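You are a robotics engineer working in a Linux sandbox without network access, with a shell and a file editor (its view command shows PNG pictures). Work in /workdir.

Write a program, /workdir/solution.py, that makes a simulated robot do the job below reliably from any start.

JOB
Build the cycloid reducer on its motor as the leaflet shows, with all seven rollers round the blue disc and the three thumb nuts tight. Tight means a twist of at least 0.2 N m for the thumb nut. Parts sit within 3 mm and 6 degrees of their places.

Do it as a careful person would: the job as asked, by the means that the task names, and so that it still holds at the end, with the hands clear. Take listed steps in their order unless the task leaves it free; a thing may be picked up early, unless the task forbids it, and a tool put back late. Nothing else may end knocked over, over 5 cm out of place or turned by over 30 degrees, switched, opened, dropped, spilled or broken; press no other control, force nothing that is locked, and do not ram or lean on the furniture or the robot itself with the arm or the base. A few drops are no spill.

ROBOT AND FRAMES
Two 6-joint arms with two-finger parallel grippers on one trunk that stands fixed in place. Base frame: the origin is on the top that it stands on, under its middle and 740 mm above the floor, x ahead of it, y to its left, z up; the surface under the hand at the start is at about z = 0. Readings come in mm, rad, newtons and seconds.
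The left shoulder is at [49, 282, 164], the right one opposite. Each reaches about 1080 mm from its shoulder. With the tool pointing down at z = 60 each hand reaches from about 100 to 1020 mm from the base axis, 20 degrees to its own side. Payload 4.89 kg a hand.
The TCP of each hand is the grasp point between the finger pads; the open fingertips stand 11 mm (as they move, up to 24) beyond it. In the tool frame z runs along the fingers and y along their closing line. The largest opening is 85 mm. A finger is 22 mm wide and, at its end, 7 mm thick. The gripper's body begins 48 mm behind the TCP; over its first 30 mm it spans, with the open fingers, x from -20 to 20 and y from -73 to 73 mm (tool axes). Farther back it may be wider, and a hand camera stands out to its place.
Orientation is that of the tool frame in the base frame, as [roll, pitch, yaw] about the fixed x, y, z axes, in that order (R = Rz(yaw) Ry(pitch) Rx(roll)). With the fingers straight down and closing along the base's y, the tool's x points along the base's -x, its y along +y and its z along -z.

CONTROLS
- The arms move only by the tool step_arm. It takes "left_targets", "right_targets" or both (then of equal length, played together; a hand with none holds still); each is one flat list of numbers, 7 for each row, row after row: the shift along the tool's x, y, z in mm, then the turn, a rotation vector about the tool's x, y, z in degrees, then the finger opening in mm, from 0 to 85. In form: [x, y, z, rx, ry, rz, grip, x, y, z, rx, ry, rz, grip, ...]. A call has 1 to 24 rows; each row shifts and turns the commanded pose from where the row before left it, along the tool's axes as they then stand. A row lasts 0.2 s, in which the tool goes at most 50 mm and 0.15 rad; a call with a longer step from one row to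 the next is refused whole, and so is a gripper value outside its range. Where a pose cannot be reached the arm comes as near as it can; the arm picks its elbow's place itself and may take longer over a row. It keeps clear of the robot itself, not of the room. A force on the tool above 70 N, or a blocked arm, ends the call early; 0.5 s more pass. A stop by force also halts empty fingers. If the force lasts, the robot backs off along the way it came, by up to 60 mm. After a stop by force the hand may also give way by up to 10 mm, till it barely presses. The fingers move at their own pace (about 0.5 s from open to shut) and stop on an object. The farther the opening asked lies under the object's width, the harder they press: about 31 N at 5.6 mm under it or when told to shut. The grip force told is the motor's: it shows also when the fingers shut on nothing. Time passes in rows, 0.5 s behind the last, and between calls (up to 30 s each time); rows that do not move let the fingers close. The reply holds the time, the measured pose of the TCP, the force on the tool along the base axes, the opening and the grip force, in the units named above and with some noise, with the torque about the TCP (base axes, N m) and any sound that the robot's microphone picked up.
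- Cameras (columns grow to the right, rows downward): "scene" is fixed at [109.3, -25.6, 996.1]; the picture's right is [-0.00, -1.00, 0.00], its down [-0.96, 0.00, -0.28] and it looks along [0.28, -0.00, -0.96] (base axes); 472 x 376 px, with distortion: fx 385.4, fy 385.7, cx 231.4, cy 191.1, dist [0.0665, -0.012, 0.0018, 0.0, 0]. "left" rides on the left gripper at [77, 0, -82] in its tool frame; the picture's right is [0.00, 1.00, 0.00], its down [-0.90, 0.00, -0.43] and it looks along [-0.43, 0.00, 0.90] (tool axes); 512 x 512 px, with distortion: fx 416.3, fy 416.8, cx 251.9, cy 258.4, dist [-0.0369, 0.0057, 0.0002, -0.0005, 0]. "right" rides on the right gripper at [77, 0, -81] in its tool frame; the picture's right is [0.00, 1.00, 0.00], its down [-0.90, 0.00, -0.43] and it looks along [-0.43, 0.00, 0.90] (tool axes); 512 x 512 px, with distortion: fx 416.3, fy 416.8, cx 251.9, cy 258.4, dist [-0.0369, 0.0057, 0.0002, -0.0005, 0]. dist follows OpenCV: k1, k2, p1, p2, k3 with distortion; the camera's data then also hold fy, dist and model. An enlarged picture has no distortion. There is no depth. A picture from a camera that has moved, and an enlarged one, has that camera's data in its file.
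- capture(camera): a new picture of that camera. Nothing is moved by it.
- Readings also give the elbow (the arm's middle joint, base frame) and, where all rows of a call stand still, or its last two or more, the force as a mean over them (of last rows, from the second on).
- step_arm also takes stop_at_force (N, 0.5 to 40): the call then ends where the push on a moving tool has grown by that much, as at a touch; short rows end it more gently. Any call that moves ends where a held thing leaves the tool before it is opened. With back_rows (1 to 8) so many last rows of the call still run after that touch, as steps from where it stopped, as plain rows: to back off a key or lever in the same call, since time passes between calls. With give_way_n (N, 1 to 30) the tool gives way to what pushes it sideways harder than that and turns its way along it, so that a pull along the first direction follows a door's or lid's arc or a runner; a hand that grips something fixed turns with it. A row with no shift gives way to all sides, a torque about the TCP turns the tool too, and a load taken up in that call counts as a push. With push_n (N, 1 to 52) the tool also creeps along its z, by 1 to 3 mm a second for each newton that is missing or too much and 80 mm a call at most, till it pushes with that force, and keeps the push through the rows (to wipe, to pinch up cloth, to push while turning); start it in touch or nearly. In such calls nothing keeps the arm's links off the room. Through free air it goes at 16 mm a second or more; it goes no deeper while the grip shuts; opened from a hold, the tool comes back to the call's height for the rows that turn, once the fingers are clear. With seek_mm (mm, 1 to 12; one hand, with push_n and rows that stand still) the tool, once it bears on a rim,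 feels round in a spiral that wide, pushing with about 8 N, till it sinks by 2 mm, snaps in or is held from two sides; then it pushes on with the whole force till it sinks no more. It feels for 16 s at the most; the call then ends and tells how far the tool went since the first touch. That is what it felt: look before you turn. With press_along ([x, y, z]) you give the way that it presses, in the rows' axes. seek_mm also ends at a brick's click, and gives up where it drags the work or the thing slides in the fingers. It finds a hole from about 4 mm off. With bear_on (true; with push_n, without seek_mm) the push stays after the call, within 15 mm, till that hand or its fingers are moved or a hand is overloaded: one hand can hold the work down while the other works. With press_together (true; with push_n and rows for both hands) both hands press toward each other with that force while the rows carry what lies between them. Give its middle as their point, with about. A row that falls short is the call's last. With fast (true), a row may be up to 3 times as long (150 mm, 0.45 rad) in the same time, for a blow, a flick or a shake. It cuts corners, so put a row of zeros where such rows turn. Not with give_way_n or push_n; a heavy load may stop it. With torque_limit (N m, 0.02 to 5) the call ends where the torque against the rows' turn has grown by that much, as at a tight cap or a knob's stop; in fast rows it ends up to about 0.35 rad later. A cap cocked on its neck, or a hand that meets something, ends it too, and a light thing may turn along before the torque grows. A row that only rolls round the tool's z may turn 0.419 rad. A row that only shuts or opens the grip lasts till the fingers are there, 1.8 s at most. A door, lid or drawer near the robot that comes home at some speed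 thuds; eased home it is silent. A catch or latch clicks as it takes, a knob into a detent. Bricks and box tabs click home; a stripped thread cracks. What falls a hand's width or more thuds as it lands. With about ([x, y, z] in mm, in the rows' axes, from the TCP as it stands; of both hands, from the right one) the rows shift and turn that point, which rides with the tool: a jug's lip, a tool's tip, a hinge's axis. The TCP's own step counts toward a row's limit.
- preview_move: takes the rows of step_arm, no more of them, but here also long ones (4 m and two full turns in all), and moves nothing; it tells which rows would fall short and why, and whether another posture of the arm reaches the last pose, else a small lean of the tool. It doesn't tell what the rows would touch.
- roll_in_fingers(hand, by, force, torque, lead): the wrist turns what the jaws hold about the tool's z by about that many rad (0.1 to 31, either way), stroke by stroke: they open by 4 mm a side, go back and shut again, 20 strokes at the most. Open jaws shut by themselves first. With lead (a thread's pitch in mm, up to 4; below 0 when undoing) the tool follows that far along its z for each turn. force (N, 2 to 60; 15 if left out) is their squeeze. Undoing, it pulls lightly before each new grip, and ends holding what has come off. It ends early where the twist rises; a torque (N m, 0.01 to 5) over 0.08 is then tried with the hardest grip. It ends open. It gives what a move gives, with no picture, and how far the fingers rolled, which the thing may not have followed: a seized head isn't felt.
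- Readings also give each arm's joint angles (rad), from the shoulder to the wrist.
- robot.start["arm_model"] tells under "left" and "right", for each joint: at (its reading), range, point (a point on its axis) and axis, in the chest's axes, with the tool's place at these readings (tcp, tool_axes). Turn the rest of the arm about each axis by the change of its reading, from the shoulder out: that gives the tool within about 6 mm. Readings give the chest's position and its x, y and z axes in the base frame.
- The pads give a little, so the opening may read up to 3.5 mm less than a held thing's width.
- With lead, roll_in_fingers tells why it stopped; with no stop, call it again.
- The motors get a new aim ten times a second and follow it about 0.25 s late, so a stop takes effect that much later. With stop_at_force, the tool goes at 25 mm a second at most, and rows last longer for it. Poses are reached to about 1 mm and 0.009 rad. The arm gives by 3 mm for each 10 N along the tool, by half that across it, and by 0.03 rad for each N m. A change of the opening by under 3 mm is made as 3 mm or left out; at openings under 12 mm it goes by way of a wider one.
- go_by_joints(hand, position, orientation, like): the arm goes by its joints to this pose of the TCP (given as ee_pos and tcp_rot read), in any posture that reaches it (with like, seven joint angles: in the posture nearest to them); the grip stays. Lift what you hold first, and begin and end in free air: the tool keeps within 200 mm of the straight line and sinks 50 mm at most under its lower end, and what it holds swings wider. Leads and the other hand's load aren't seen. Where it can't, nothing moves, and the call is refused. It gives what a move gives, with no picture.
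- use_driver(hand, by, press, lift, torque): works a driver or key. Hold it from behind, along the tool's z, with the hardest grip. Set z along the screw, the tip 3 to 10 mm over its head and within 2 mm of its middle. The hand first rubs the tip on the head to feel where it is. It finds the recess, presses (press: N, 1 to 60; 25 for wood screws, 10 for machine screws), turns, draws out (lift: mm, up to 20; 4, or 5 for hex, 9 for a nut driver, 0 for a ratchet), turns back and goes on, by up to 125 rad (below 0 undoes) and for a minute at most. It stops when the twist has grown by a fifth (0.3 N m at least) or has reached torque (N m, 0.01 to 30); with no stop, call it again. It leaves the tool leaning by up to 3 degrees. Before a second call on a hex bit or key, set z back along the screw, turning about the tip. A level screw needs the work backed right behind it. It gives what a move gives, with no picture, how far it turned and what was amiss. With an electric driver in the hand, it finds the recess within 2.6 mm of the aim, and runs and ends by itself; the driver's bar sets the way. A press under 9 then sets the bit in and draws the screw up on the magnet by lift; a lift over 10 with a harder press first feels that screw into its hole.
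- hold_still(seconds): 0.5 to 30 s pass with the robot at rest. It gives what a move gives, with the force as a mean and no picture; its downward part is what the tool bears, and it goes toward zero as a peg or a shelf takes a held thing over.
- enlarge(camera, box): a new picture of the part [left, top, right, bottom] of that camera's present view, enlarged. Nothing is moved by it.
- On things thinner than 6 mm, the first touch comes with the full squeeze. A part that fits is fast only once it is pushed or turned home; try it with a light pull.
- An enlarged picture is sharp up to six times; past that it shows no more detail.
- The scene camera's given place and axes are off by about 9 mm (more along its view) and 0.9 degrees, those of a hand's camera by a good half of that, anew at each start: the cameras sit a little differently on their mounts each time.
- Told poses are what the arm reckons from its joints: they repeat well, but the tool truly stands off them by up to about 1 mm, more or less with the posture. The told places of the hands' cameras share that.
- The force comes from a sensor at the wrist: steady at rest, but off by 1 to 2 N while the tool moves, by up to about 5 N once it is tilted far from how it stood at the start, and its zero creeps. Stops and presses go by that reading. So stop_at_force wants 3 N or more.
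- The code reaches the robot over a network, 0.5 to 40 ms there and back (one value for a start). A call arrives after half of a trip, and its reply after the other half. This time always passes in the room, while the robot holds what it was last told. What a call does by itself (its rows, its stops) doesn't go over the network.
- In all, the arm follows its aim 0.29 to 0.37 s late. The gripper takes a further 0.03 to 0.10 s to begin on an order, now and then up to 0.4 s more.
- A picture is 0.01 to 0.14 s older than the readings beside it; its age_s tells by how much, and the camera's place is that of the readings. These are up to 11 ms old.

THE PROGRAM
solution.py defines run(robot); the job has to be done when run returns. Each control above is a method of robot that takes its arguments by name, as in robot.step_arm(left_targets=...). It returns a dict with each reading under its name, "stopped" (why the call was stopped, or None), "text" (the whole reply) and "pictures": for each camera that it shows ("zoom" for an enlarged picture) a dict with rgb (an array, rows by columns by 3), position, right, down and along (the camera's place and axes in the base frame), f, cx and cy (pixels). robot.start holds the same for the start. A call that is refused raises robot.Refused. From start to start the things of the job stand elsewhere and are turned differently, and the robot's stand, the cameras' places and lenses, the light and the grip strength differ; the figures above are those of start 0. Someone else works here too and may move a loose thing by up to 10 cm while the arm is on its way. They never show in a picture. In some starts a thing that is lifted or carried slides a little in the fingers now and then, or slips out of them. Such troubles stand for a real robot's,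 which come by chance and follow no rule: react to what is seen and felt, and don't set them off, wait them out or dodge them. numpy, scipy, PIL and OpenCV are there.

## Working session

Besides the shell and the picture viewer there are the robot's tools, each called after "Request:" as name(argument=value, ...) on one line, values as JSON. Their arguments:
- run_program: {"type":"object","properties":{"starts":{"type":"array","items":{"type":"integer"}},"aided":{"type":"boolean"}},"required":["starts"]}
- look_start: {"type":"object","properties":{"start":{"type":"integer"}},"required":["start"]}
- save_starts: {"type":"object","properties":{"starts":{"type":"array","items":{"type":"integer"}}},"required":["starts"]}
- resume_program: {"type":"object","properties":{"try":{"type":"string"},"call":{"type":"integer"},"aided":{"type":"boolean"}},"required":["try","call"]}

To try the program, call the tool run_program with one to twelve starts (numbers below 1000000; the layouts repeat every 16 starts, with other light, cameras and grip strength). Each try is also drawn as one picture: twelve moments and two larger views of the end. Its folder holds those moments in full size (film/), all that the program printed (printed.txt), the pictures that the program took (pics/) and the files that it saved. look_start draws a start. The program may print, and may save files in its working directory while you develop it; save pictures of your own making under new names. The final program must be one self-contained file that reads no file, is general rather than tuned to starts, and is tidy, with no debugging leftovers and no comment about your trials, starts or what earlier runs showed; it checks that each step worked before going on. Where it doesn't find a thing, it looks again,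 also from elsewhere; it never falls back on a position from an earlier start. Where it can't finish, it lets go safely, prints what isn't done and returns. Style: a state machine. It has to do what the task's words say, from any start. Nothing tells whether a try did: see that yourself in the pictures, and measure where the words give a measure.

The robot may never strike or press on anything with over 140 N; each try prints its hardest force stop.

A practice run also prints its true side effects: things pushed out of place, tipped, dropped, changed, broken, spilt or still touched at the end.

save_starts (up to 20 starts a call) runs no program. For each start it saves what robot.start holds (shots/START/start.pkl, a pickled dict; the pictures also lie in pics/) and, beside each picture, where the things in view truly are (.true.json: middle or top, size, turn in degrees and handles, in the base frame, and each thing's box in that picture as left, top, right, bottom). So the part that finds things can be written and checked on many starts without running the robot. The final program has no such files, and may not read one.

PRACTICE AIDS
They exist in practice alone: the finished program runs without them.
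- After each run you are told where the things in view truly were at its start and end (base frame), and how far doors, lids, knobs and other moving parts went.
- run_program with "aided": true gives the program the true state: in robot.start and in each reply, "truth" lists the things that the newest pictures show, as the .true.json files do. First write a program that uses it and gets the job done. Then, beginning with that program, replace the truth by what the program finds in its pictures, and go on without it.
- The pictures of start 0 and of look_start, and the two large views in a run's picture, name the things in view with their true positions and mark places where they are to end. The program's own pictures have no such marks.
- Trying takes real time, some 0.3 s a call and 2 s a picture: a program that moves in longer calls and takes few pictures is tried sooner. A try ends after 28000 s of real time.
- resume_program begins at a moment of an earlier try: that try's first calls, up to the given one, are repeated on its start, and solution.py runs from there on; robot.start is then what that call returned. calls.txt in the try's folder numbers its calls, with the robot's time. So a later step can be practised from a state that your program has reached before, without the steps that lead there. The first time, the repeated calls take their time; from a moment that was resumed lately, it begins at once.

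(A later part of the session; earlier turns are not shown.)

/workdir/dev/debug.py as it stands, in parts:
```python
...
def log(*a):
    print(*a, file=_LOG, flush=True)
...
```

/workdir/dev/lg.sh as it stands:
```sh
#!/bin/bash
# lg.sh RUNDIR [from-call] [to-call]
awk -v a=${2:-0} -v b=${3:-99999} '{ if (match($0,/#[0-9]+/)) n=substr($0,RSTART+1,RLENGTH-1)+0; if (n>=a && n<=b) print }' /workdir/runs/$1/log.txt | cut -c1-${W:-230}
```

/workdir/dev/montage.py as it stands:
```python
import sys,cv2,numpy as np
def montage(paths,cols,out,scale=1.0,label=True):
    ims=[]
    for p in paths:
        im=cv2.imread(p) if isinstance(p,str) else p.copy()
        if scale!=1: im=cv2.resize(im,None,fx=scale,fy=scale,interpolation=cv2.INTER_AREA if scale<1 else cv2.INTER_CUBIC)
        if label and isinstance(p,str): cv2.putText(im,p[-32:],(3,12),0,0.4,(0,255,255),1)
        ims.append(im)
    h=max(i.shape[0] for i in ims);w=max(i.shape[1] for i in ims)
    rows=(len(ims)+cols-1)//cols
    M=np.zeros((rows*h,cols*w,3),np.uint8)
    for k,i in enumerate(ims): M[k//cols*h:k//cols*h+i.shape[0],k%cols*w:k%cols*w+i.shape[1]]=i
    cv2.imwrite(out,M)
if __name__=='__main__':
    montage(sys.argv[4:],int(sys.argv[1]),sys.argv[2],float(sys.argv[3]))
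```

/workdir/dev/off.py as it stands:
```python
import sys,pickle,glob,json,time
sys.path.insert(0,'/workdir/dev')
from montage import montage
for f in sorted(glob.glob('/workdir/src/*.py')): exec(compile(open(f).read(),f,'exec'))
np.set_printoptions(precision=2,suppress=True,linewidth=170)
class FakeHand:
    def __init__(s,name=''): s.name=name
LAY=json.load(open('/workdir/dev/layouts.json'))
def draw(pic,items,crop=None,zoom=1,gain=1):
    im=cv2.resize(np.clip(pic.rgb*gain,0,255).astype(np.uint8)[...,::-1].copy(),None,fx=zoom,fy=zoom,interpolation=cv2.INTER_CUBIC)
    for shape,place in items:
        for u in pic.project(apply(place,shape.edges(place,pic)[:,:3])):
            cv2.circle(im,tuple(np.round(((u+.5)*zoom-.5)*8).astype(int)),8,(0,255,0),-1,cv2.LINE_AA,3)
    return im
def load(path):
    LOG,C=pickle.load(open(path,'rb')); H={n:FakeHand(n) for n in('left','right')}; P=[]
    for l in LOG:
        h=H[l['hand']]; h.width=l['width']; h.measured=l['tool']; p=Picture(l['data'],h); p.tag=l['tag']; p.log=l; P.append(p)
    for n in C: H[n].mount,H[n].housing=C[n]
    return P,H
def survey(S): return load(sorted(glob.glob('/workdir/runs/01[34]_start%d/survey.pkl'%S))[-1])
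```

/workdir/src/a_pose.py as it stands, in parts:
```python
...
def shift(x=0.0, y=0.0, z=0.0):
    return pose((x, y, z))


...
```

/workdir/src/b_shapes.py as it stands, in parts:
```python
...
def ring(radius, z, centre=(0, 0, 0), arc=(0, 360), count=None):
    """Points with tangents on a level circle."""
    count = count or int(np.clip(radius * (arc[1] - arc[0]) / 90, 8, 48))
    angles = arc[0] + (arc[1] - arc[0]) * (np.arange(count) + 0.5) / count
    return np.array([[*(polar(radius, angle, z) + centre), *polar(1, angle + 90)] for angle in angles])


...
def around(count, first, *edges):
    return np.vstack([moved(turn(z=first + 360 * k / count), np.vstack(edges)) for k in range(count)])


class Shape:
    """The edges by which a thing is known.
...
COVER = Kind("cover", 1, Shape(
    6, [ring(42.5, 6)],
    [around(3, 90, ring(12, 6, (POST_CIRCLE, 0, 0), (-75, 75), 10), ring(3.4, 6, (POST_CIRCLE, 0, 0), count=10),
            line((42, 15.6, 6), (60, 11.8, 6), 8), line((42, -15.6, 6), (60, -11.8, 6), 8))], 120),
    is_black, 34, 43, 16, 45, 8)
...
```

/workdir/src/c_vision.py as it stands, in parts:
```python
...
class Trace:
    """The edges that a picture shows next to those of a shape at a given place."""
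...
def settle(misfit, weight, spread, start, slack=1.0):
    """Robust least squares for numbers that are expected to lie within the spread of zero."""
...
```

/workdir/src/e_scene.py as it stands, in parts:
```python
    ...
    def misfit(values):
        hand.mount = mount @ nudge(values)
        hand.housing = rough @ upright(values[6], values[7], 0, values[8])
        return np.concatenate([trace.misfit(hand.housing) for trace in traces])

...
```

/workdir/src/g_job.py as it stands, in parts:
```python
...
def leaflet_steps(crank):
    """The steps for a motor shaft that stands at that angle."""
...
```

```bash
cd /workdir && W=250 dev/lg.sh 017_start1 86 96; echo; W=250 dev/lg.sh 017_start1 122 145; echo;  W=260 dev/lg.sh 017_start1 505 582 | grep -v preview
```

```text
   #87 t116 l   w20.5 F[-0.9 -0.7 -0.7]   
   #88 t122 l   w20.5 F[-0.2  0.   0.4]   
   #89 t124 l   w20.5 F[0.2 0.  0.5]   
   #90 t129 r   w85.1 F[ 0.2 -0.2  0.5]   
APPROACH 1 cam bearing
   #94 t133 r   w34.1 F[-0.3  0.3  0.3]  OFF 
  TROUBLE the arm does not get there
RECOVER 1 cam bearing
   #95 t134 r   w34.1 F[-0.3  0.5  0.6]   
   #96 t137 r   w34.1 F[0.3 0.8 0.2]   
CHOOSE 1 cam bearing
SEARCH 1 cam bearing

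   #126 t160 r   w62.7 F[0.  0.  0.2]   
   pic 127: moved [-0.  0.  0.] tilt [0. 0.] yaw 0.0 support 0.00 | free [-0.11 -0.89 -1.12] [0.65 0.04]
  TROUBLE the blue disc is not where it was
RECOVER 2 blue disc
   #128 t161 r   w62.7 F[-0.1  0.2  0.1]   
   #129 t164 r   w62.7 F[-0.1 -0.2  0.7]   
CHOOSE 2 blue disc
SEARCH 2 blue disc
   #131 t167 r   w84.7 F[-1.4  1.   1.1]   
CHOOSE 2 blue disc
   #137 preview: right hand would fall short: row 4 (row 4: the arm would meet the robot's body; short by 20.0 mm and 0.0 rad; no clear posture reaches the last pose from here; 
   #138 preview: right hand would fall short: row 5 (row 5: the arm would meet the robot's body; short by 20.0 mm and 0.0 rad; no clear posture reaches the last pose from here; 
   #139 preview: right hand would fall short: row 6 (row 6: the arm would meet the robot's body; short by 20.0 mm and 0.0 rad; no clear posture reaches the last pose from here; 
   #140 preview: right hand would fall short: row 4 (row 4: the arm would meet the robot's body; short by 20.0 mm and 0.0 rad; no clear posture reaches the last pose from here; 
   #141 preview: right hand would fall short: row 6 (row 6: the arm would meet the robot's body; short by 20.0 mm and 0.0 rad; no clear posture reaches the last pose from here; 
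   #142 preview: right hand would fall short: row 6 (row 6: the arm would meet the robot's body; short by 20.0 mm and 0.0 rad; no clear posture reaches the last pose from here; 
   #143 preview: right hand would fall short: row 4 (row 4: the arm would meet the robot's body; short by 20.0 mm and 0.0 rad; no clear posture reaches the last pose from here; 
   #144 preview: right hand would fall short: row 5 (row 5: the arm would meet the robot's body; short by 20.0 mm and 0.0 rad; no clear posture reaches the last pose from here; 
   #145 preview: right hand would fall short: row 6 (row 6: the arm would meet the robot's body; short by 20.0 mm and 0.0 rad; no clear posture reaches the last pose from here; 

   #505 t492 r roll_in_fingers {'hand': 'right', 'by': 15, 'force': 15, 'torque': 0.35, 'lead': 1.0} w38.5 F[-0.7 -0.1  0.8]  OFF fingers rolled: 14.992 | strokes: 6
   #506 t496 r   w38.5 F[-0.1  0.7  0.4]   
   keys ['stopped', 'text', 'time', 'chest position', 'chest axes', 'fingers rolled', 'strokes', 'pictures'] None right [-0.05, -0.15, 0.03]
   #507 t548 r roll_in_fingers {'hand': 'right', 'by': 15, 'force': 15, 'torque': 0.35, 'lead': 1.0} w39.2 F[-1.   0.2  0.5]  OFF fingers rolled: 14.992 | strokes: 6
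   #508 t552 r   w39.2 F[-0.6  0.6  0.1]   
   keys ['stopped', 'text', 'time', 'chest position', 'chest axes', 'fingers rolled', 'strokes', 'pictures'] the twist at the wrist rose to the torque asked for right [0.0, -0.1, 0.03]
   #509 t623 r roll_in_fingers {'hand': 'right', 'by': 15, 'force': 15, 'torque': 0.35, 'lead': 1.0} w39.6 F[-0.6 -0.2  0.4]  OFF fingers rolled: 12.409 | strokes: 8 | stopped: the twist at the wrist rose to the torque asked for
RELEASE 13 thumb nut
   #510 t624 r   w39.6 F[-0.9  0.2  0.5]   
   #511 t626 r   w39.6 F[-1.1  0.3  0.6]   
CHECK 13 thumb nut
   pic 513: moved [1.43 1.18 0.79] tilt [0.32 0.07] yaw -3.8 support 0.93 | free [0.11 0.67 1.  ] [ 0.55 -0.87]
CHOOSE 14 thumb nut
APPROACH 14 thumb nut
   #517 t629 r   w35.6 F[-0.5  0.4  0.9]   
   pic 518: moved [ 0.1   0.33 -0.  ] tilt [-0.  0.] yaw -6.1 support 0.90 | free [-0.15 -0.13  0.66] [-0.79  0.71]
PICK 14 thumb nut
   #519 t630 r   w35.6 F[-0.1  0.2  0.8]   
   #520 t631 r  {'stop_at_force': 8} w35.6 F[-0.8  0.8 -0.1]   
   #521 t633 r   w26.0 F[-0.9  1.   0.6]   
   pic 522: moved [0.31 0.35 0.  ] tilt [-0.23 -0.16] yaw 2.7 support 0.95 | free [-0.58  0.46  0.84] [-0.02 -1.08]
CARRY 14 thumb nut
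   #524 t636 r   w26.0 F[-0.5  0.6  0.7] rel [-0.16 -0.45 19.8 ] tilt [-0.19 -0.2 ] yaw 0.0  
ALIGN 14 thumb nut
   pic 525: moved [0.14 0.15 0.05] tilt [-0.66 -0.54] yaw -0.3 support 0.98 | free [-0.74  0.32  0.88] [ 0.63 -0.49]
INSERT 14 thumb nut
   #527 t638 r   w26.0 F[-0.8 -0.1  0.7] rel [-0.08 -0.35 10.35] tilt [0.21 0.22] yaw 0.2  
   #528 t639 r  {'stop_at_force': 5} w25.3 F[ 0.6  0.5 -2.4] rel [-0.74 -0.33  6.25] tilt [0.26 0.26] yaw 0.3 OFF stopped in row 4 (right hand): the force on the tool changed by as much as was asked; the commanded pose now lies on the row's line, as far along 
TIGHTEN 14 thumb nut
   keys ['stopped', 'text', 'time', 'chest position', 'chest axes', 'fingers rolled', 'strokes', 'pictures'] None right [-0.06, -0.03, 0.03]
   #529 t692 r roll_in_fingers {'hand': 'right', 'by': 15, 'force': 15, 'torque': 0.35, 'lead': 1.0} w38.5 F[-0.1  0.3  0.7]  OFF fingers rolled: 14.992 | strokes: 6
   #530 t696 r   w38.5 F[-0.3 -0.1  0.6]   
   keys ['stopped', 'text', 'time', 'chest position', 'chest axes', 'fingers rolled', 'strokes', 'pictures'] None right [-0.03, -0.1, 0.03]
   #531 t748 r roll_in_fingers {'hand': 'right', 'by': 15, 'force': 15, 'torque': 0.35, 'lead': 1.0} w39.6 F[-0.6  0.   0.5]  OFF fingers rolled: 14.992 | strokes: 6
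   #532 t753 r   w39.6 F[-0.7  0.2  0.6]   
   keys ['stopped', 'text', 'time', 'chest position', 'chest axes', 'fingers rolled', 'strokes', 'pictures'] None right [-0.11, -0.07, 0.03]
   #533 t806 r roll_in_fingers {'hand': 'right', 'by': 15, 'force': 15, 'torque': 0.35, 'lead': 1.0} w39.6 F[-0.4  0.5  0. ]  OFF fingers rolled: 14.992 | strokes: 6
   #534 t810 r   w39.6 F[0.1 0.  1.1]   
   keys ['stopped', 'text', 'time', 'chest position', 'chest axes', 'fingers rolled', 'strokes', 'pictures'] it turns too hard, or the strokes slip, at about 0.31 N m right [-0.04, -0.15, 0.03]
   #535 t851 r roll_in_fingers {'hand': 'right', 'by': 15, 'force': 15, 'torque': 0.35, 'lead': 1.0} w38.5 F[-0.8  0.1  0.5]  OFF fingers rolled: 3.752 | strokes: 6 | stopped: it turns too hard, or the strokes slip, at about 0.31 N m
   #536 t854 r   w38.5 F[-0.4 -0.1  0.9]   
   keys ['stopped', 'text', 'time', 'chest position', 'chest axes', 'fingers rolled', 'strokes', 'pictures'] it turns too hard, or the strokes slip, at about 0.32 N m right [0.05, -0.13, 0.02]
   #537 t893 r roll_in_fingers {'hand': 'right', 'by': 15, 'force': 15, 'torque': 0.35, 'lead': 1.0} w38.7 F[-0.8 -0.6  0.2]  OFF fingers rolled: 6.807 | strokes: 5 | stopped: it turns too hard, or the strokes slip, at about 0.32 N m
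   #538 t896 r   w38.7 F[-0.8  0.6  0.1]   
   keys ['stopped', 'text', 'time', 'chest position', 'chest axes', 'fingers rolled', 'strokes', 'pictures'] it turns too hard, or the strokes slip, at about 0.33 N m right [0.02, -0.04, 0.03]
   #539 t925 r roll_in_fingers {'hand': 'right', 'by': 15, 'force': 15, 'torque': 0.35, 'lead': 1.0} w38.5 F[-0.2 -0.2  0.4]  OFF fingers rolled: 3.665 | strokes: 4 | stopped: it turns too hard, or the strokes slip, at about 0.33 N m
   #540 t927 r   w38.5 F[0.4 0.2 0.8]   
  TROUBLE the nut does not get tight
RECOVER 14 thumb nut
   #541 t929 r   w35.6 F[0.3 0.2 0.9]   
   #542 t930 r   w35.6 F[-0.2  0.6  0.1]   
CHOOSE 14 thumb nut
SEARCH 14 thumb nut
   #544 t933 r   w85.1 F[-1.5  0.7  2. ]   
   #551 t937 r   w85.1 F[0.1 0.5 0.3]   
   #558 t943 r   w85.1 F[-1.3  0.1  0.9]   
   #559 t945 r   w85.1 F[-1.3  0.5  0.7]   
  TROUBLE the thumb nut is not to be seen
RECOVER 14 thumb nut
CHOOSE 14 thumb nut
APPROACH 14 thumb nut
   #568 t951 r   w36.3 F[-0.5  0.2  0.8]   
   pic 569: moved [0.49 1.44 0.  ] tilt [-0. -0.] yaw -6.1 support 0.97 | free [-0.27 -0.21  0.66] [-0.14 -0.06]
PICK 14 thumb nut
   #570 t952 r   w36.3 F[-0.1  0.6  0.8]   
   #571 t954 r  {'stop_at_force': 8} w36.3 F[-0.4  0.2  0.8]   
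   #572 t955 r   w25.3 F[-0.2  0.1  0.8]   
   pic 573: moved [-0.29  0.34  0.  ] tilt [-0.14 -0.12] yaw 0.0 support 0.95 | free [-0.28 -0.11  0.36] [ 0.2  -0.06]
CARRY 14 thumb nut
   #575 t957 r   w25.3 F[-0.2  0.6  0.1] rel [-0.35  0.37 20.4 ] tilt [-0.1  -0.05] yaw 0.0  
ALIGN 14 thumb nut
   pic 576: moved [0.05 0.05 0.02] tilt [-0.22 -0.22] yaw -0.0 support 0.96 | free [-0.46 -0.21  0.53] [0.49 0.12]
INSERT 14 thumb nut
   #578 t958 r   w25.3 F[-1.9 -1.5  9.2] rel [-0.46 -0.37 13.73] tilt [0.13 0.3 ] yaw 0.0 OFF 
  TROUBLE the arm does not get there
RECOVER 14 thumb nut
PUT_DOWN 14 thumb nut
   #580 t962 r   w25.3 F[-0.2  0.1 -0.1] at [ 360. -200.   40.] OFF 
  TROUBLE the arm does not get there
RECOVER 14 thumb nut
PUT_DOWN 14 thumb nut
   #582 t964 r   w25.3 F[-1.2  0.4  0. ] at [ 360. -199.   44.]  
```

```bash
cd /workdir && for s in 1 2 3 4; do stat -c '%y %n' runs/017_start$s/log.txt runs/017_start$s/film.png; done; W=250 dev/lg.sh 017_start3 384 400 | grep -v preview | tail -5;  W=250 dev/lg.sh 017_start3 575 860 | grep -v preview; W=250 dev/lg.sh 017_start3 384 575 | grep preview | cut -d: -f3- | sed -e 's/row [0-9]*//g' -e 's/[0-9.]* mm//' -e 's/[0-9.]* rad//' | sort | uniq -c
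```

```text
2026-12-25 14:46:43.411206443 +0000 runs/017_start1/log.txt
1970-01-01 00:00:00.000000000 +0000 runs/017_start1/film.png
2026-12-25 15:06:11.827127048 +0000 runs/017_start2/log.txt
1970-01-01 00:00:00.000000000 +0000 runs/017_start2/film.png
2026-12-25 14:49:11.679116162 +0000 runs/017_start3/log.txt
1970-01-01 00:00:00.000000000 +0000 runs/017_start3/film.png
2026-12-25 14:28:20.209126161 +0000 runs/017_start4/log.txt
1970-01-01 00:00:00.000000000 +0000 runs/017_start4/film.png
   #386 t352 l   w47.2 F[ 0.4 -0.7 -0.6]   
   #387 t354 l   w47.2 F[ 0.6 -0.1 -0.5]   
   #388 t360 r   w17.6 F[-0.1 -0.3 -0.4]   
APPROACH 12 output bearing
   #583 t383 l   w47.2 F[-0.3 -0.8  0.9]   
   pic 584: moved [0. 0. 0.] tilt [0. 0.] yaw 0.0 support 0.00 | free [0.06 0.22 0.21] [0.18 0.28]
  TROUBLE the output bearing is not where it was
RECOVER 12 output bearing
   #585 t384 l   w47.2 F[-0.6 -0.3  0.9]   
   #586 t387 l   w47.2 F[-0.7  0.  -0.2]   
CHOOSE 12 output bearing
SEARCH 12 output bearing
  TROUBLE the output bearing is not to be seen
RECOVER 12 output bearing
CHOOSE 12 output bearing
SEARCH 12 output bearing
   #611 t388 l   w85.0 F[-0.9  0.  -1.1]  OFF left hand out of reach, approached as far as the arm can: row 1 (row 1: the arm would meet the other arm; short by 22.0 mm and 0.0 rad)
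   #612 t392 l   w85.0 F[-0.5 -0.7 -0.1]  OFF the left forearm leant on something, up to 8 N | stops so far: 1, the hardest at 70 N | stopped in row 16 (left hand): the force on the tool passed its limit at 70 N (the readings are from after the stop)
   #613 t397 r   w47.6 F[-0.1 -0.3 -0.1]  OFF stops so far: 1, the hardest at 70 N
   #635 t404 r   w85.0 F[ 0.4 -0.6 -0.2]   stops so far: 1, the hardest at 70 N
   #636 t404 r   w85.0 F[ 0.4 -0.2 -0.1]  OFF stops so far: 1, the hardest at 70 N
   #637 t410 l   w85.0 F[ 0.9 -0.6 -0.8]  OFF the left upper arm leant on something, up to 10 N | stops so far: 1, the hardest at 70 N
   #638 t415 l   w85.0 F[ 0.6  0.1 -0.2]   the left upper arm leant on something, up to 7 N | stops so far: 1, the hardest at 70 N
   #639 t417 l   w85.0 F[ 0.4 -0.2  0.3]   stops so far: 1, the hardest at 70 N
   #641 t420 l   w85.0 F[-0.3 -0.4 -0.3]   stops so far: 1, the hardest at 70 N
   #648 t424 l   w85.0 F[ 1.1  0.3 -0.5]   stops so far: 1, the hardest at 70 N
   #655 t430 l   w85.0 F[ 0.2 -0.6  0.2]   stops so far: 1, the hardest at 70 N
   #656 t432 l   w85.0 F[ 0.6 -0.7  0.4]   stops so far: 1, the hardest at 70 N
   #662 t438 l   w85.0 F[ 0.8 -0.8  0.3]   stops so far: 1, the hardest at 70 N
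   #663 t442 l   w85.0 F[1.1 0.1 0.1]   stops so far: 1, the hardest at 70 N
   #664 t447 r   w85.0 F[-0.5 -0.3 -0.4]   stops so far: 1, the hardest at 70 N
   #666 t451 r   w85.0 F[ 0.7 -1.4  0.4]   stops so far: 1, the hardest at 70 N
   #676 t456 r   w85.0 F[-1.7  0.  -0.4]   stops so far: 1, the hardest at 70 N
   #683 t461 r   w85.0 F[-0.3  0.3 -0.7]   stops so far: 1, the hardest at 70 N
   #689 t466 r   w85.0 F[-0.5  0.3 -0.3]   stops so far: 1, the hardest at 70 N
   #690 t470 r   w85.0 F[-0.2 -0.1 -0.4]   stops so far: 1, the hardest at 70 N
   #691 t476 l   w85.0 F[ 0.4 -0.1 -0.3]   stops so far: 1, the hardest at 70 N
   #693 t478 l   w85.0 F[0.2 0.  0. ]   stops so far: 1, the hardest at 70 N
   #700 t483 l   w85.0 F[ 1.7 -0.9 -0.8]   stops so far: 1, the hardest at 70 N
   #707 t489 l   w85.0 F[0.1 0.  0. ]   stops so far: 1, the hardest at 70 N
   #708 t490 l   w85.0 F[ 0.3 -0.4  0.3]   stops so far: 1, the hardest at 70 N
   #715 t494 l   w85.0 F[ 0.  -0.4 -0.1]   stops so far: 1, the hardest at 70 N
   #722 t499 l   w85.0 F[ 0.9 -0.1 -0.8]   stops so far: 1, the hardest at 70 N
   #729 t505 l   w85.0 F[-0.1  0.   0. ]   stops so far: 1, the hardest at 70 N
   #730 t506 l   w85.0 F[ 0.9 -0.5  0. ]   stops so far: 1, the hardest at 70 N
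   #737 t511 l   w85.0 F[-0.5  0.2 -0.5]   stops so far: 1, the hardest at 70 N
   #744 t515 l   w85.0 F[1.5 0.  0.2]   stops so far: 1, the hardest at 70 N
   #751 t521 l   w85.0 F[-0.2  0.   0. ]   stops so far: 1, the hardest at 70 N
   #752 t522 l   w85.0 F[ 0.  -0.6  0.3]   stops so far: 1, the hardest at 70 N
   #759 t527 l   w85.0 F[0.5 0.4 0. ]   stops so far: 1, the hardest at 70 N
   #769 t531 l   w85.0 F[ 0.1 -0.2  0.1]   stops so far: 1, the hardest at 70 N
   #776 t536 l   w85.0 F[ 1.6 -0.7 -0.1]   stops so far: 1, the hardest at 70 N
   #782 t542 l   w85.0 F[ 0.1 -1.  -0.4]   stops so far: 1, the hardest at 70 N
   #783 t546 l   w85.0 F[ 1.1 -0.7 -0.4]  OFF stops so far: 1, the hardest at 70 N
   #784 t551 r   w85.0 F[-0.5 -0.4 -0.4]   stops so far: 1, the hardest at 70 N
   #786 t554 r   w85.0 F[ 0.5 -1.   0.4]   stops so far: 1, the hardest at 70 N
   #793 t558 r   w85.0 F[ 0.8 -0.2 -0.9]   stops so far: 1, the hardest at 70 N
   #800 t564 r   w85.0 F[-1.  -0.4 -0.4]   stops so far: 1, the hardest at 70 N
   #801 t566 r   w85.0 F[-1.6 -0.2 -0.5]   stops so far: 1, the hardest at 70 N
   #807 t572 r   w85.0 F[-0.3  0.4 -0.7]   stops so far: 1, the hardest at 70 N
   #808 t575 r   w85.0 F[ 0.   0.1 -0.6]   stops so far: 1, the hardest at 70 N
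   #809 t581 l   w85.0 F[-0.1  0.6  0.3]  OFF stops so far: 1, the hardest at 70 N
   #831 t587 l   w85.0 F[ 0.5 -0.2  0. ]   stops so far: 1, the hardest at 70 N
   #832 t588 l   w85.0 F[ 0.9 -0.2  0. ]   stops so far: 1, the hardest at 70 N
   #833 t593 r   w85.0 F[-0.3 -0.5 -1. ]   stops so far: 1, the hardest at 70 N
   #835 t596 r   w85.0 F[ 0.7 -0.9  0.5]   stops so far: 1, the hardest at 70 N
   #842 t600 r   w85.0 F[ 0.4  0.2 -1.2]   stops so far: 1, the hardest at 70 N
   #849 t606 r   w85.0 F[-1.4 -0.3 -0.1]   stops so far: 1, the hardest at 70 N
   #850 t608 r   w85.0 F[-1.2 -0.7 -0.4]   stops so far: 1, the hardest at 70 N
  TROUBLE the output bearing is not to be seen
RECOVER 12 output bearing
CHOOSE 12 output bearing
SEARCH 12 output bearing
   #856 t614 r   w85.0 F[-0.4 -0.1 -0.5]   stops so far: 1, the hardest at 70 N
   #857 t618 r   w85.0 F[ 0.2 -0.3 -0.3]   stops so far: 1, the hardest at 70 N
   #858 t623 l   w85.0 F[ 0.3 -0.5 -0.1]   stops so far: 1, the hardest at 70 N
      1  , 3 (: the arm would meet the other arm; short by  and ; another posture of the arm reaches the last pose)
      1  , 3, 4 (: the arm is stretched; short by  and ; no clear posture reaches the last pose from here)
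      1  , 3, 4 (: the arm would meet the other arm; short by  and ; another posture of the arm reaches the last pos
      4  , 3, 4 (: the arm would meet the other arm; short by  and ; no clear posture reaches the last pose from h
     12  , 3, 4 (: the arm would meet the other arm; short by  and ; no clear posture reaches the last pose from he
      1  , 3, 4 (: the arm would meet the other arm; short by  and ; no clear posture reaches the last pose from her
      1  , 4 (: the arm would meet the other arm; short by  and ; another posture of the arm reaches the last pose)
     12  , 4 (: the arm would meet the robot's body; short by  and ; no clear posture reaches the last pose from her
      1  , 4, 5 (: the arm would meet the other arm; short by  and ; another posture of the arm reaches the last po
      3  , 4, 5 (: the arm would meet the other arm; short by  and ; another posture of the arm reaches the last pos
     17  , 4, 5 (: the arm would meet the other arm; short by  and ; no clear posture reaches the last pose from h
      8  , 4, 5 (: the arm would meet the other arm; short by  and ; no clear posture reaches the last pose from he
      5  , 4, 5 (: the arm would meet the other arm; short by  and ; no clear posture reaches the last pose from her
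      1  , 4, 5, 6 (: the arm would meet the other arm; short by  and ; another posture of the arm reaches the last
      1  , 4, 5, 6 (: the arm would meet the other arm; short by  and ; another posture of the arm reaches the last 
     13  , 4, 5, 6 (: the arm would meet the other arm; short by  and ; no clear posture reaches the last pose fro
      4  , 4, 5, 6 (: the arm would meet the other arm; short by  and ; no clear posture reaches the last pose from
      1  , 4, 5, 6 (: the arm would meet the other arm; short by  and ; no clear posture reaches the last pose from 
      2  , 5 (: the arm would meet the other arm; short by  and ; another posture of the arm reaches the last pose)
     20  , 5 (: the arm would meet the robot's body; short by  and ; no clear posture reaches the last pose from her
      2  , 5, 6 (: the arm would meet the other arm; short by  and ; another posture of the arm reaches the last po
      1  , 5, 6 (: the arm would meet the other arm; short by  and ; another posture of the arm reaches the last pos
     10  , 5, 6 (: the arm would meet the other arm; short by  and ; no clear posture reaches the last pose from h
     12  , 5, 6 (: the arm would meet the other arm; short by  and ; no clear posture reaches the last pose from he
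      2  , 5, 6, 7 (: the arm would meet the other arm; short by  and ; another posture of the arm reaches the last
      1  , 5, 6, 7 (: the arm would meet the other arm; short by  and ; another posture of the arm reaches the last 
      8  , 5, 6, 7 (: the arm would meet the other arm; short by  and ; no clear posture reaches the last pose fro
      4  , 5, 6, 7 (: the arm would meet the other arm; short by  and ; no clear posture reaches the last pose from
     18  , 6 (: the arm would meet the robot's body; short by  and ; no clear posture reaches the last pose from her
      1  , 6, 7, 8 (: the arm would meet the other arm; short by  and ; another posture of the arm reaches the last
      4  , 6, 7, 8 (: the arm would meet the other arm; short by  and ; no clear posture reaches the last pose fro
      1  , 6, 7, 8 (: the arm would meet the other arm; short by  and ; no clear posture reaches the last pose from
     13  , 7 (: the arm would meet the robot's body; short by  and ; no clear posture reaches the last pose from her
```

View /workdir/runs/017_start3/film.png

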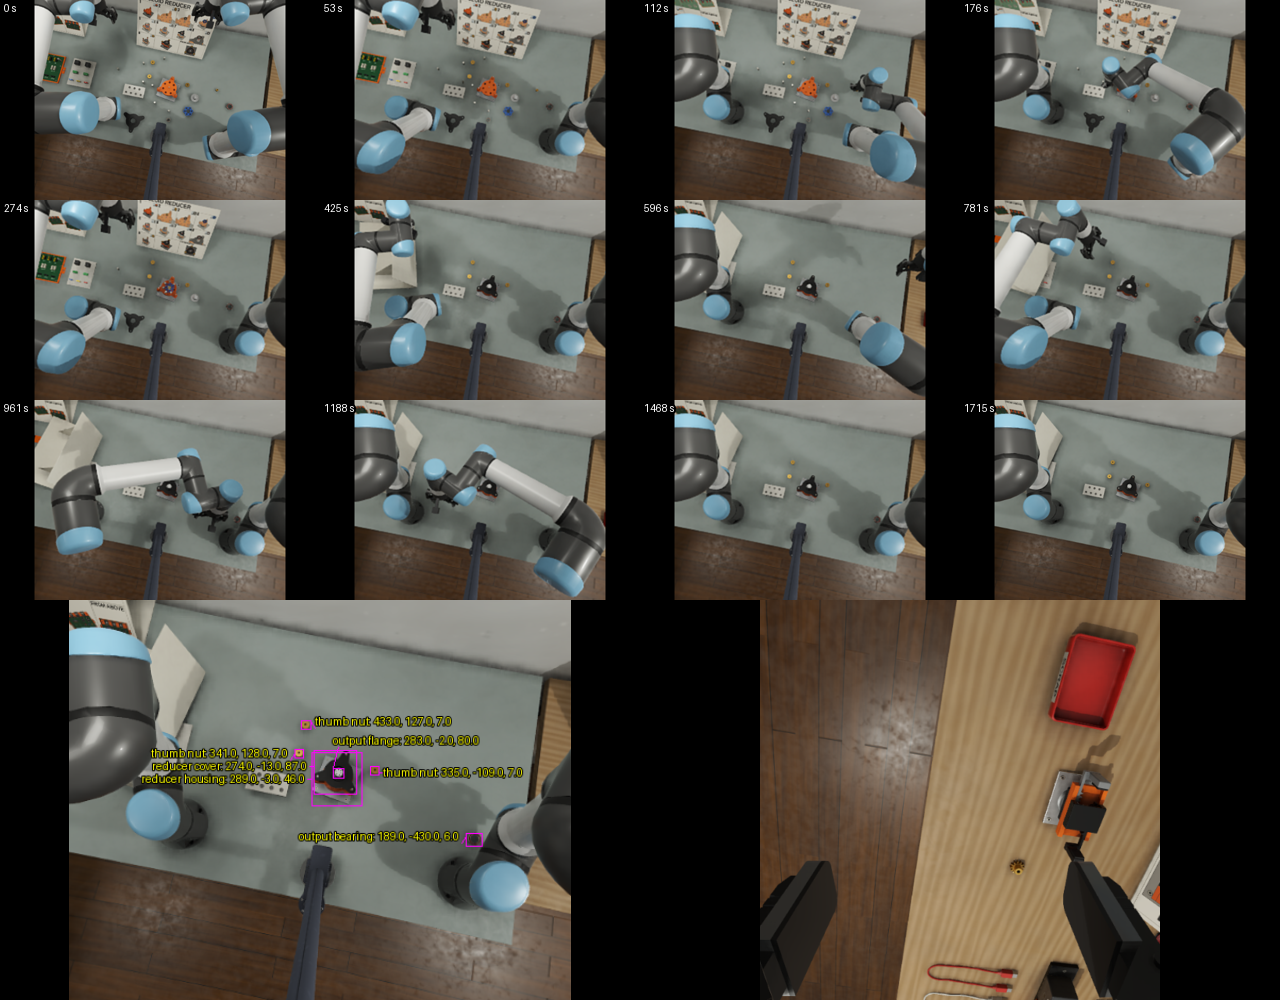

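```bash
cd /workdir && W=200 dev/lg.sh 017_start4 70 120 | grep -v preview | cut -c1-190 | head -48; grep -A2 "^ALIGN" runs/017_start4/log.txt | grep pic | cut -c1-130;  W=170 dev/lg.sh 017_start1 142 175 | grep -v preview | head
```

```text
   #71 t94 l   w24.3 F[0.1 0.1 0.5]   
   pic 72: moved [1.16 0.28 0.  ] tilt [-0. -0.] yaw 5.9 support 0.99 | free [0.32 0.56 1.14] [-0.05 -0.17]
PICK 0 eccentric cam
   #73 t96 l   w24.3 F[ 0.  -0.2  0.5]   
   #74 t98 l  {'stop_at_force': 8} w24.3 F[-0.4  0.2  0.2]   
   #75 t99 l   w14.4 F[-0.1  0.2  1. ]   
   pic 76: moved [0.12 0.17 0.  ] tilt [-0.05 -0.02] yaw 0.6 support 1.00 | free [0.35 0.53 0.78] [-0.48 -0.12]
CARRY 0 eccentric cam
   #78 t102 l   w6.5 F[-0.2 -0.2  0.3] at [ 347. -101.  139.] OFF heard: thud | stopped in row 11 (left hand): the held thing left the tool; the commanded pose is now the measured one
  TROUBLE stopped in row 11 (left hand): the held thing left the tool; the commanded pose is now the measured one
RECOVER 0 eccentric cam
   #79 t103 l   w24.3 F[-0.1 -0.3  0.1] at [ 347. -101.  139.]  
   #80 t104 l   w24.3 F[-0.4 -0.3 -0.4] at [ 348. -101.  150.]  
CHOOSE 0 eccentric cam
SEARCH 0 eccentric cam
   #82 t109 l   w85.1 F[ 0.7 -0.3  0.1]   
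CHOOSE 0 eccentric cam
APPROACH 0 eccentric cam
   #91 t113 l   w24.7 F[-0.3 -0.4  0.1]   
   pic 92: moved [ 0.68 -0.48  0.  ] tilt [ 0. -0.] yaw -1.7 support 1.00 | free [-0.22  0.46  0.9 ] [ 0.12 -0.11]
PICK 0 eccentric cam
   #93 t115 l   w24.7 F[0.2 0.  0.5]   
   #94 t116 l  {'stop_at_force': 8} w24.7 F[0.  0.  0.2]   
   #95 t118 l   w14.4 F[ 0.  -0.2  0.3]   
   pic 96: moved [-0.04 -0.14  0.  ] tilt [ 0.04 -0.02] yaw -0.3 support 1.00 | free [-0.29  0.68  0.96] [ 0.18 -0.17]
CARRY 0 eccentric cam
   #98 t122 l   w14.4 F[0.  0.1 0.2] rel [-0.31  0.06 29.4 ] tilt [0.22 0.03] yaw 0.0  
ALIGN 0 eccentric cam
   pic 99: moved [ 0.03 -0.    0.03] tilt [0.1  0.28] yaw -0.1 support 0.99 | free [-0.24  0.5   0.79] [0.14 0.06]
INSERT 0 eccentric cam
   #101 t124 l   w14.4 F[0.  0.  0.3] rel [-0.37  0.13 19.94] tilt [-0.13  0.19] yaw 0.0  
   #102 t126 l  {'stop_at_force': 5} w14.4 F[ 0.1 -0.2  0.8] rel [ 0.34  0.4  -0.36] tilt [-0.13  0.19] yaw 0.0 OFF stopped in row 9 (left hand): the force on the tool changed by as much as 
RELEASE 0 eccentric cam
   #103 t128 l   w20.9 F[-0.1  0.2  0.4] rel [ 0.34  0.4  -0.36] tilt [-0.13  0.19] yaw 0.0  
   #104 t129 l   w20.9 F[-0.1 -0.4  0.1]   
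CHECK 0 eccentric cam
   pic 106: moved [-0.17  0.87  1.41] tilt [0.17 0.49] yaw 1.2 support 0.91 | free [-0.03  0.06  0.14] [0.01 0.06]
CHOOSE 1 cam bearing
APPROACH 1 cam bearing
   #110 t134 l   w33.8 F[ 0.  -0.2  0.2]   
   pic 111: moved [-0.89  0.37  0.  ] tilt [-0.  0.] yaw -11.5 support 0.71 | free [-0.27  0.22  0.67] [-0.04  0.19]
PICK 1 cam bearing
   #112 t135 l   w33.8 F[0.  0.1 0.5]   
   #113 t137 l  {'stop_at_force': 8} w33.8 F[ 0.2 -0.2  0.3]   
   #114 t138 l   w23.6 F[ 0.1 -0.2  0.6]   
   pic 115: moved [ 0.19 -0.11  0.  ] tilt [-0.03  0.14] yaw 2.5 support 0.96 | free [-0.21  0.32  0.49] [ 0.02 -0.04]
CARRY 1 cam bearing
   #117 t141 l   w23.6 F[ 0.  -0.2  0.2] rel [-0.41  0.35 24.3 ] tilt [-0.05  0.1 ] yaw -0.2  
   pic 99: moved [ 0.03 -0.    0.03] tilt [0.1  0.28] yaw -0.1 support 0.99 | free [-0.24  0.5   0.79] [0.14 0.06]
   pic 118: moved [ 1.29 -1.75  0.05] tilt [-1.34 -1.46] yaw -1.0 support 0.65 | free [-0.31  1.18  1.23] [-1.23 -1.38]
   pic 136: moved [ 0.05 -0.14  0.06] tilt [-0.32  0.7 ] yaw -0.1 support 0.87 | free [-0.23  0.49  0.6 ] [ 0.26 -0.48]
   pic 158: moved [-0.05  0.04  0.03] tilt [-0.03  0.02] yaw 0.0 support 1.00 | free [-0.06  0.04  0.07] [ 0.04 -0.03]
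   pic 180: moved [-0.69 -0.53 -0.01] tilt [0.88 1.42] yaw 0.8 support 0.84 | free [ 3.69  2.97 -3.95] [-1.73 -1.01]
   pic 199: moved [-2.43 -0.62  0.  ] tilt [2.35 0.57] yaw -0.4 support 0.78 | free [ 4.39  1.78 -4.39] [-0.91 -0.42]
   pic 217: moved [-0.74 -0.62 -0.01] tilt [0.99 1.66] yaw -0.7 support 0.83 | free [ 1.8   2.57 -3.05] [-0.54 -0.28]
   pic 236: moved [-0.83 -0.75 -0.01] tilt [1.24 1.33] yaw -0.7 support 0.84 | free [ 1.83  1.55 -2.39] [-0.24 -0.2 ]
   pic 255: moved [-0.65 -0.72 -0.02] tilt [0.94 1.47] yaw 2.2 support 0.86 | free [ 2.26  1.8  -2.56] [-0.89 -0.33]
   pic 274: moved [-0.18 -0.94 -0.02] tilt [0.29 1.69] yaw 1.8 support 0.80 | free [ 1.05  2.3  -2.52] [-0.47 -0.31]
   pic 293: moved [-1.06 -2.6   0.  ] tilt [1.47 1.39] yaw -3.1 support 0.89 | free [ 1.9   5.13 -5.16] [-1.7  -0.84]
   pic 311: moved [-0.65 -0.63 -0.01] tilt [1.03 1.18] yaw 3.0 support 0.88 | free [ 2.57  0.89 -2.56] [-0.68 -0.06]
   pic 330: moved [ 0.07 -0.73 -0.01] tilt [-0.36  1.61] yaw 2.4 support 0.89 | free [ 0.23  1.49 -1.73] [0.12 0.16]
   pic 349: moved [-0.01 -0.11  0.06] tilt [-0.06  0.15] yaw -0.1 support 0.94 | free [-0.8  -0.03  0.5 ] [0.45 0.06]
   pic 936: moved [ 0.55  0.78 -0.04] tilt [0.63 0.8 ] yaw 0.2 support 0.50 | free [ 0.11  1.34 -1.8 ] [-1.02 -0.78]
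   #155 t174 r   w62.7 F[0.1 0.5 0.1]   
   #156 t176 r   w62.7 F[-0.2  0.2  0.4]   
   #157 t181 l   w20.5 F[-0.8  0.3 -0.2]   
```

```bash
cd /workdir && ls runs/017_start4/v*.jpg | wc -l; python3 dev/montage.py 4 dev/m1.png 0.7 runs/017_start4/pics/{114,118,195,199,289,293}_zoom.png $(ls runs/017_start4/pics/*_zoom.png | awk -F/ '{n=substr($4,1,3)+0; if (n==426||n==440||n==461||n==936||n==937) print}') 2>&1 | tail -1; ls runs/017_start4/pics | grep png | sed -n '40,62p' | tr '\n' ' '
```

```text
367

067_zoom.png 069_zoom.png 072_zoom.png 076_zoom.png 078_zoom.png 079_zoom.png 085_zoom.png 090_zoom.png 099_zoom.png 100_zoom.png 101_zoom.png 102_zoom.png 103_zoom.png 108_zoom.png 113_zoom.png 117_zoom.png 118_zoom.png 124_zoom.png 125_zoom.png 130_zoom.png 135_zoom.png 138_zoom.png 139_zoom.png 
```

```bash
cd /workdir && head -20 runs/017_start4/calls.txt | tr '\n' ';'; cd runs/017_start4; python3 ../../dev/montage.py 4 /workdir/dev/m1.png 0.7 v115.jpg v118.jpg v196.jpg v199.jpg v290.jpg v293.jpg v426.jpg v440.jpg v461.jpg v936.jpg v937.jpg v181.jpg; ls pics | grep png | head -12 | tr '\n' ' '; ls v0[0-9]*.jpg | tr '\n' ' '
```

```text
1 1.7 s step_arm;2 3.4 s step_arm;3 9.1 s step_arm;4 10.3 s step_arm;5 12.2 s step_arm;6 12.2 s enlarge;7 12.2 s enlarge;8 12.2 s enlarge;9 12.3 s enlarge;10 12.3 s enlarge;11 15.9 s step_arm;12 16.0 s enlarge;13 16.0 s enlarge;14 16.0 s enlarge;15 16.0 s enlarge;16 16.1 s enlarge;17 19.7 s step_arm;18 19.7 s enlarge;19 19.8 s enlarge;20 19.8 s enlarge;000_left.png 000_right.png 000_scene.png 007_zoom.png 008_zoom.png 009_zoom.png 010_zoom.png 011_zoom.png 014_zoom.png 015_zoom.png 016_zoom.png 017_zoom.png v072.jpg v076.jpg v083.jpg v084.jpg v085.jpg v086.jpg v087.jpg v092.jpg v096.jpg v099.jpg 
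```

View /workdir/dev/m1.png

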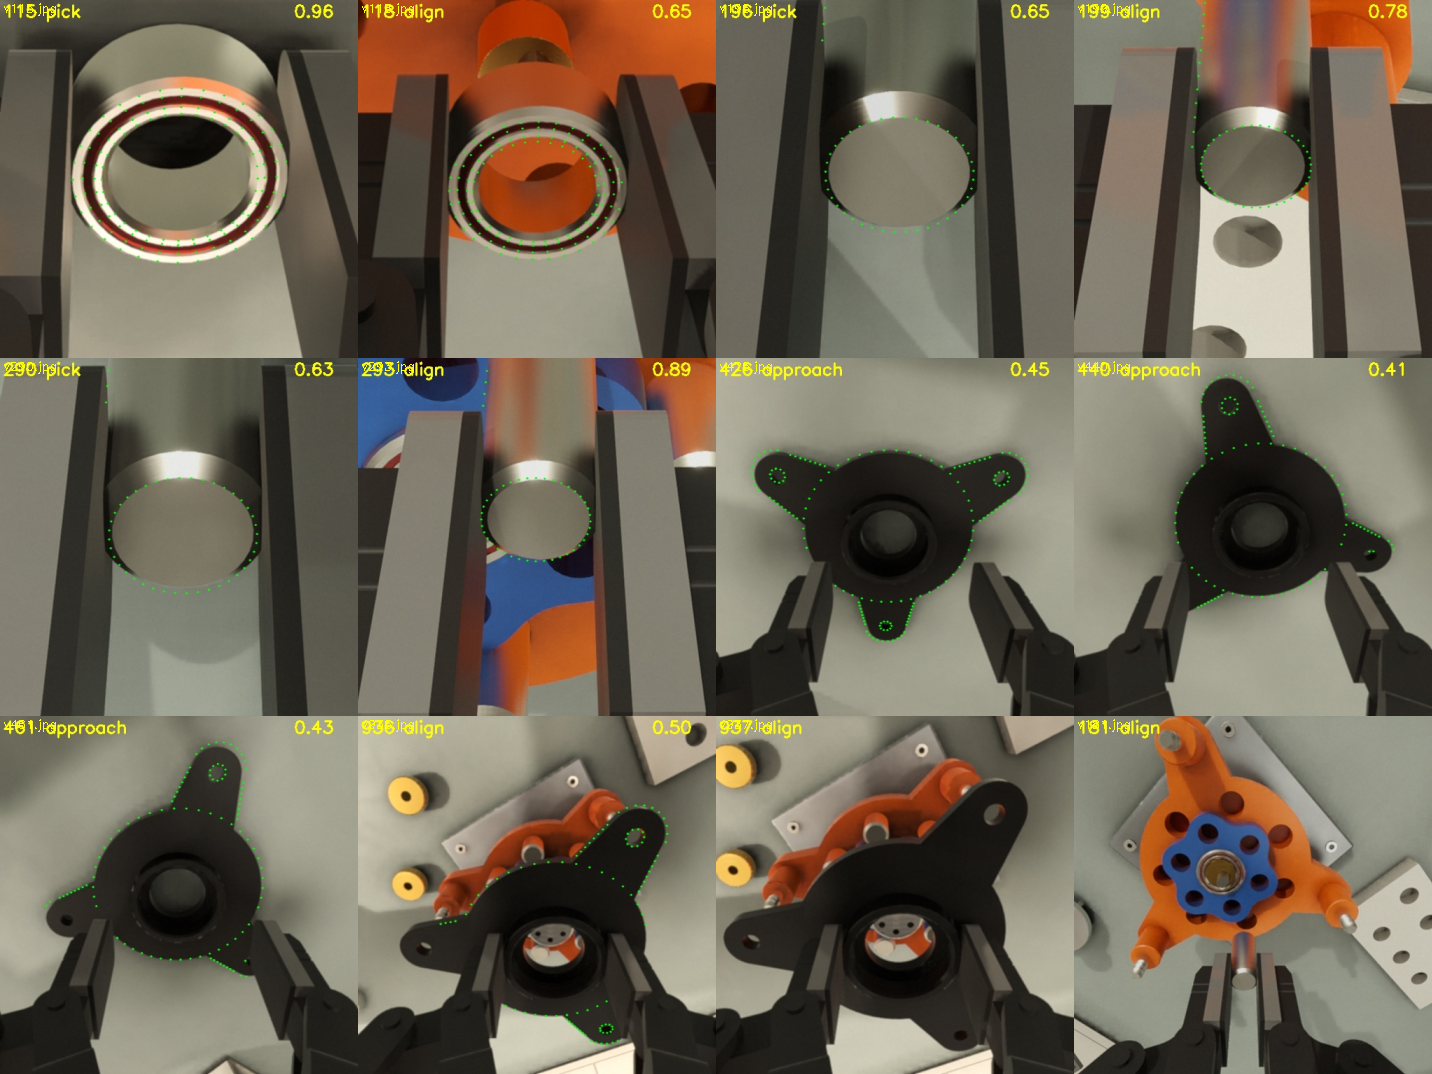

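```bash
cd /workdir && cat dev/rings.py; ls -la runs/017_start*/survey.pkl; cat > dev/t3.py <<'E'
exec(open('/workdir/dev/off.py').read())
import collections
R=collections.defaultdict(list)
for S in (1,2,3,4):
    try: P,H=load(f'/workdir/runs/017_start{S}/survey.pkl')
    except Exception as e: print(S,e); continue
    steps=leaflet_steps(0)
    for p in P:
        if p.tag in('approach','pick') and p.log['fits'] and p.log['step']<16:
            pl,su=p.log['fits'][0]; k=steps[p.log['step']].kind
            if su<0.5 or k is COVER: continue
            c=k.shape.circles; rs=sorted(set(zip(np.hypot(c[:,0],c[:,1]).round(2),c[:,2])))
            for r,z in rs:
                sh=Shape(z,[ring(r,z,count=48)]); rr=r; q=pl
                for it in range(3):
                    sh=Shape(z,[ring(rr,z,count=48)]); t=Trace(p,sh,q,0.35)
                    def mis(v):
                        M=q@shift(v[0],v[1],0)@np.diag([1+v[2]/rr,1+v[2]/rr,1,1]); return t.misfit(M)
                    v=settle(mis,t.weight,(1,1,1),np.zeros(3)); q=q@shift(v[0],v[1],0); rr+=v[2]
                R[k.name,r,p.tag].append(rr)
for k in sorted(R): print(k,len(R[k]),np.percentile(R[k],[10,50,90]))
E
python3 dev/t3.py
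```

```text
exec(open('dev/off.py').read())
from scipy import optimize
def old(n,corr=nudge([0.5,-1.64,-5.3,-0.06,0.15,-0.13])):
    d=pickle.load(open('runs/004_start0/%s.pkl'%n,'rb')); h=FakeHand(); h.width=400
    h.measured=pose(d['position'],Rotation.from_matrix(np.column_stack([d['right'],d['down'],d['along']])).as_matrix())@shift(z=-1000); h.mount=shift(z=1000)@corr
    h.width=85; p=Picture(d,h); p.shows=lambda P:np.ones(np.shape(P)[:-1],bool); return p
def ringfit(pics,places,r,z,reach=.3,arc=(0,360)):
    x=np.array([r,z],float)
    for it in range(3):
        sh=Shape(x[1],[ring(x[0],x[1],count=90,arc=arc)]); T=[Trace(p,sh,pl,reach) for p,pl in zip(pics,places)]
        def res(x):
            out=[]
            for t,pl in zip(T,places): t.points=ring(x[0],x[1],count=90,arc=arc)[:,:3]; out.append(t.misfit(pl)*t.weight)
            return np.concatenate(out)
        s=optimize.least_squares(res,x,loss='cauchy'); x=s.x
    return x,[round(t.support(pl),2) for t,pl in zip(T,places)]
if __name__=='__main__':
  for n,k,c,rs in (('cbear',CAM_BEARING,(555,-180),(7.45,8.15,8.9,10.15,11.2,11.95)),('obear',OUTPUT_BEARING,(297,-319),(12.35,13.15,13.9,16.6,17.65,18.35))):
    pics=[old(n+'_top'),old(n+'_obl')]
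    sh=Shape(12,[ring(r,12,count=60) for r in (rs[1],rs[4])])
    places=[fit([p],sh,locate(p,k.shape,[shift(*c,0)],5)[0],STANDING,(.3,.2,.2))[0] for p in pics]
    print([pl[:2,3] for pl in places])
    for r in rs: print(n,r,*ringfit(pics,places,r,12 if r not in (rs[0],rs[5]) else 11.3))
  P,H=load('runs/015_start13/survey.pkl'); p=P[-1]; pl=p.log['fits'][0][0]
  for r in (8.15,8.9,10.15,11.2):
    t=Trace(p,Shape(12,[ring(r,12,count=16)]),pl,.3); print(r,t.misfit(pl)*t.noise,t.weight.mean())
-rw-r--r-- 1 agent agent 136911466 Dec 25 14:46 runs/017_start1/survey.pkl
-rw-r--r-- 1 agent agent 136912423 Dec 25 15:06 runs/017_start2/survey.pkl
-rw-r--r-- 1 agent agent 126678265 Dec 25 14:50 runs/017_start3/survey.pkl
-rw-r--r-- 1 agent agent 309993038 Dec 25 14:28 runs/017_start4/survey.pkl
3 Ran out of input
4 Ran out of input
('blue disc', np.float64(12.23), 'approach') 3 [12.25 12.25 12.26]
('blue disc', np.float64(12.23), 'pick') 3 [12.25 12.26 12.27]
('cam bearing', np.float64(8.15), 'approach') 2 [8.15 8.16 8.16]
('cam bearing', np.float64(8.15), 'pick') 2 [8.14 8.15 8.15]
('cam bearing', np.float64(8.88), 'approach') 2 [9.1 9.1 9.1]
('cam bearing', np.float64(8.88), 'pick') 2 [8.92 8.92 8.93]
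('cam bearing', np.float64(10.13), 'approach') 2 [10.14 10.15 10.15]
('cam bearing', np.float64(10.13), 'pick') 2 [10.12 10.13 10.14]
('cam bearing', np.float64(11.18), 'approach') 2 [11.18 11.19 11.19]
('cam bearing', np.float64(11.18), 'pick') 2 [11.18 11.18 11.19]
('eccentric cam', np.float64(7.2), 'approach') 2 [7.26 7.27 7.27]
('eccentric cam', np.float64(7.2), 'pick') 2 [7.24 7.25 7.25]
('output bearing', np.float64(13.13), 'approach') 2 [13.1  13.12 13.15]
('output bearing', np.float64(13.13), 'pick') 2 [13.11 13.11 13.11]
('output bearing', np.float64(13.93), 'approach') 2 [14.03 14.06 14.08]
('output bearing', np.float64(13.93), 'pick') 2 [13.96 13.99 14.03]
('output bearing', np.float64(16.62), 'approach') 2 [16.63 16.65 16.66]
('output bearing', np.float64(16.62), 'pick') 2 [16.61 16.61 16.62]
('output bearing', np.float64(17.64), 'approach') 2 [17.63 17.65 17.68]
('output bearing', np.float64(17.64), 'pick') 2 [17.64 17.65 17.66]
('output flange', np.float64(10.96), 'approach') 2 [10.98 10.98 10.99]
('output flange', np.float64(10.96), 'pick') 2 [10.98 10.99 10.99]
('roller', np.float64(5.05), 'approach') 16 [4.8  4.81 4.99]
('roller', np.float64(5.05), 'pick') 16 [4.81 4.82 4.85]
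('thumb nut', np.float64(3.75), 'approach') 11 [3.75 3.75 3.76]
('thumb nut', np.float64(3.75), 'pick') 11 [3.74 3.74 3.75]
('thumb nut', np.float64(12.3), 'approach') 11 [12.33 12.36 12.42]
('thumb nut', np.float64(12.3), 'pick') 11 [12.33 12.33 12.38]
```

```bash
cd /workdir && cat > dev/t4.py <<'E'
exec(open('/workdir/dev/off.py').read())
P,H=load('/workdir/runs/017_start1/survey.pkl')
W=[p for p in P if p.tag in('align','check') and not p.log['fits']]
ims=[]
for st,tag in ((0,'align'),(2,'align'),(8,'align'),(10,'align'),(11,'align'),(12,'align'),(13,'align'),(14,'align'),(9,'check'),(10,'check'),(11,'check'),(13,'check')):
    p=[p for p in W if p.log['step']==st and p.tag==tag][0]
    sh=Shape(58,marks=[ring(45,58),around(3,90,ring(7,78,(60,0,0),count=12),ring(2.5,92.5,(60,0,0),count=8),ring(12,58,(60,0,0),(-90,90),12))])
    ims.append(draw(p,[(sh,p.log['housing'])]))
montage(ims,4,'/workdir/dev/m1.png',0.75)
E
python3 dev/t4.py
```

```text
(no output)
```

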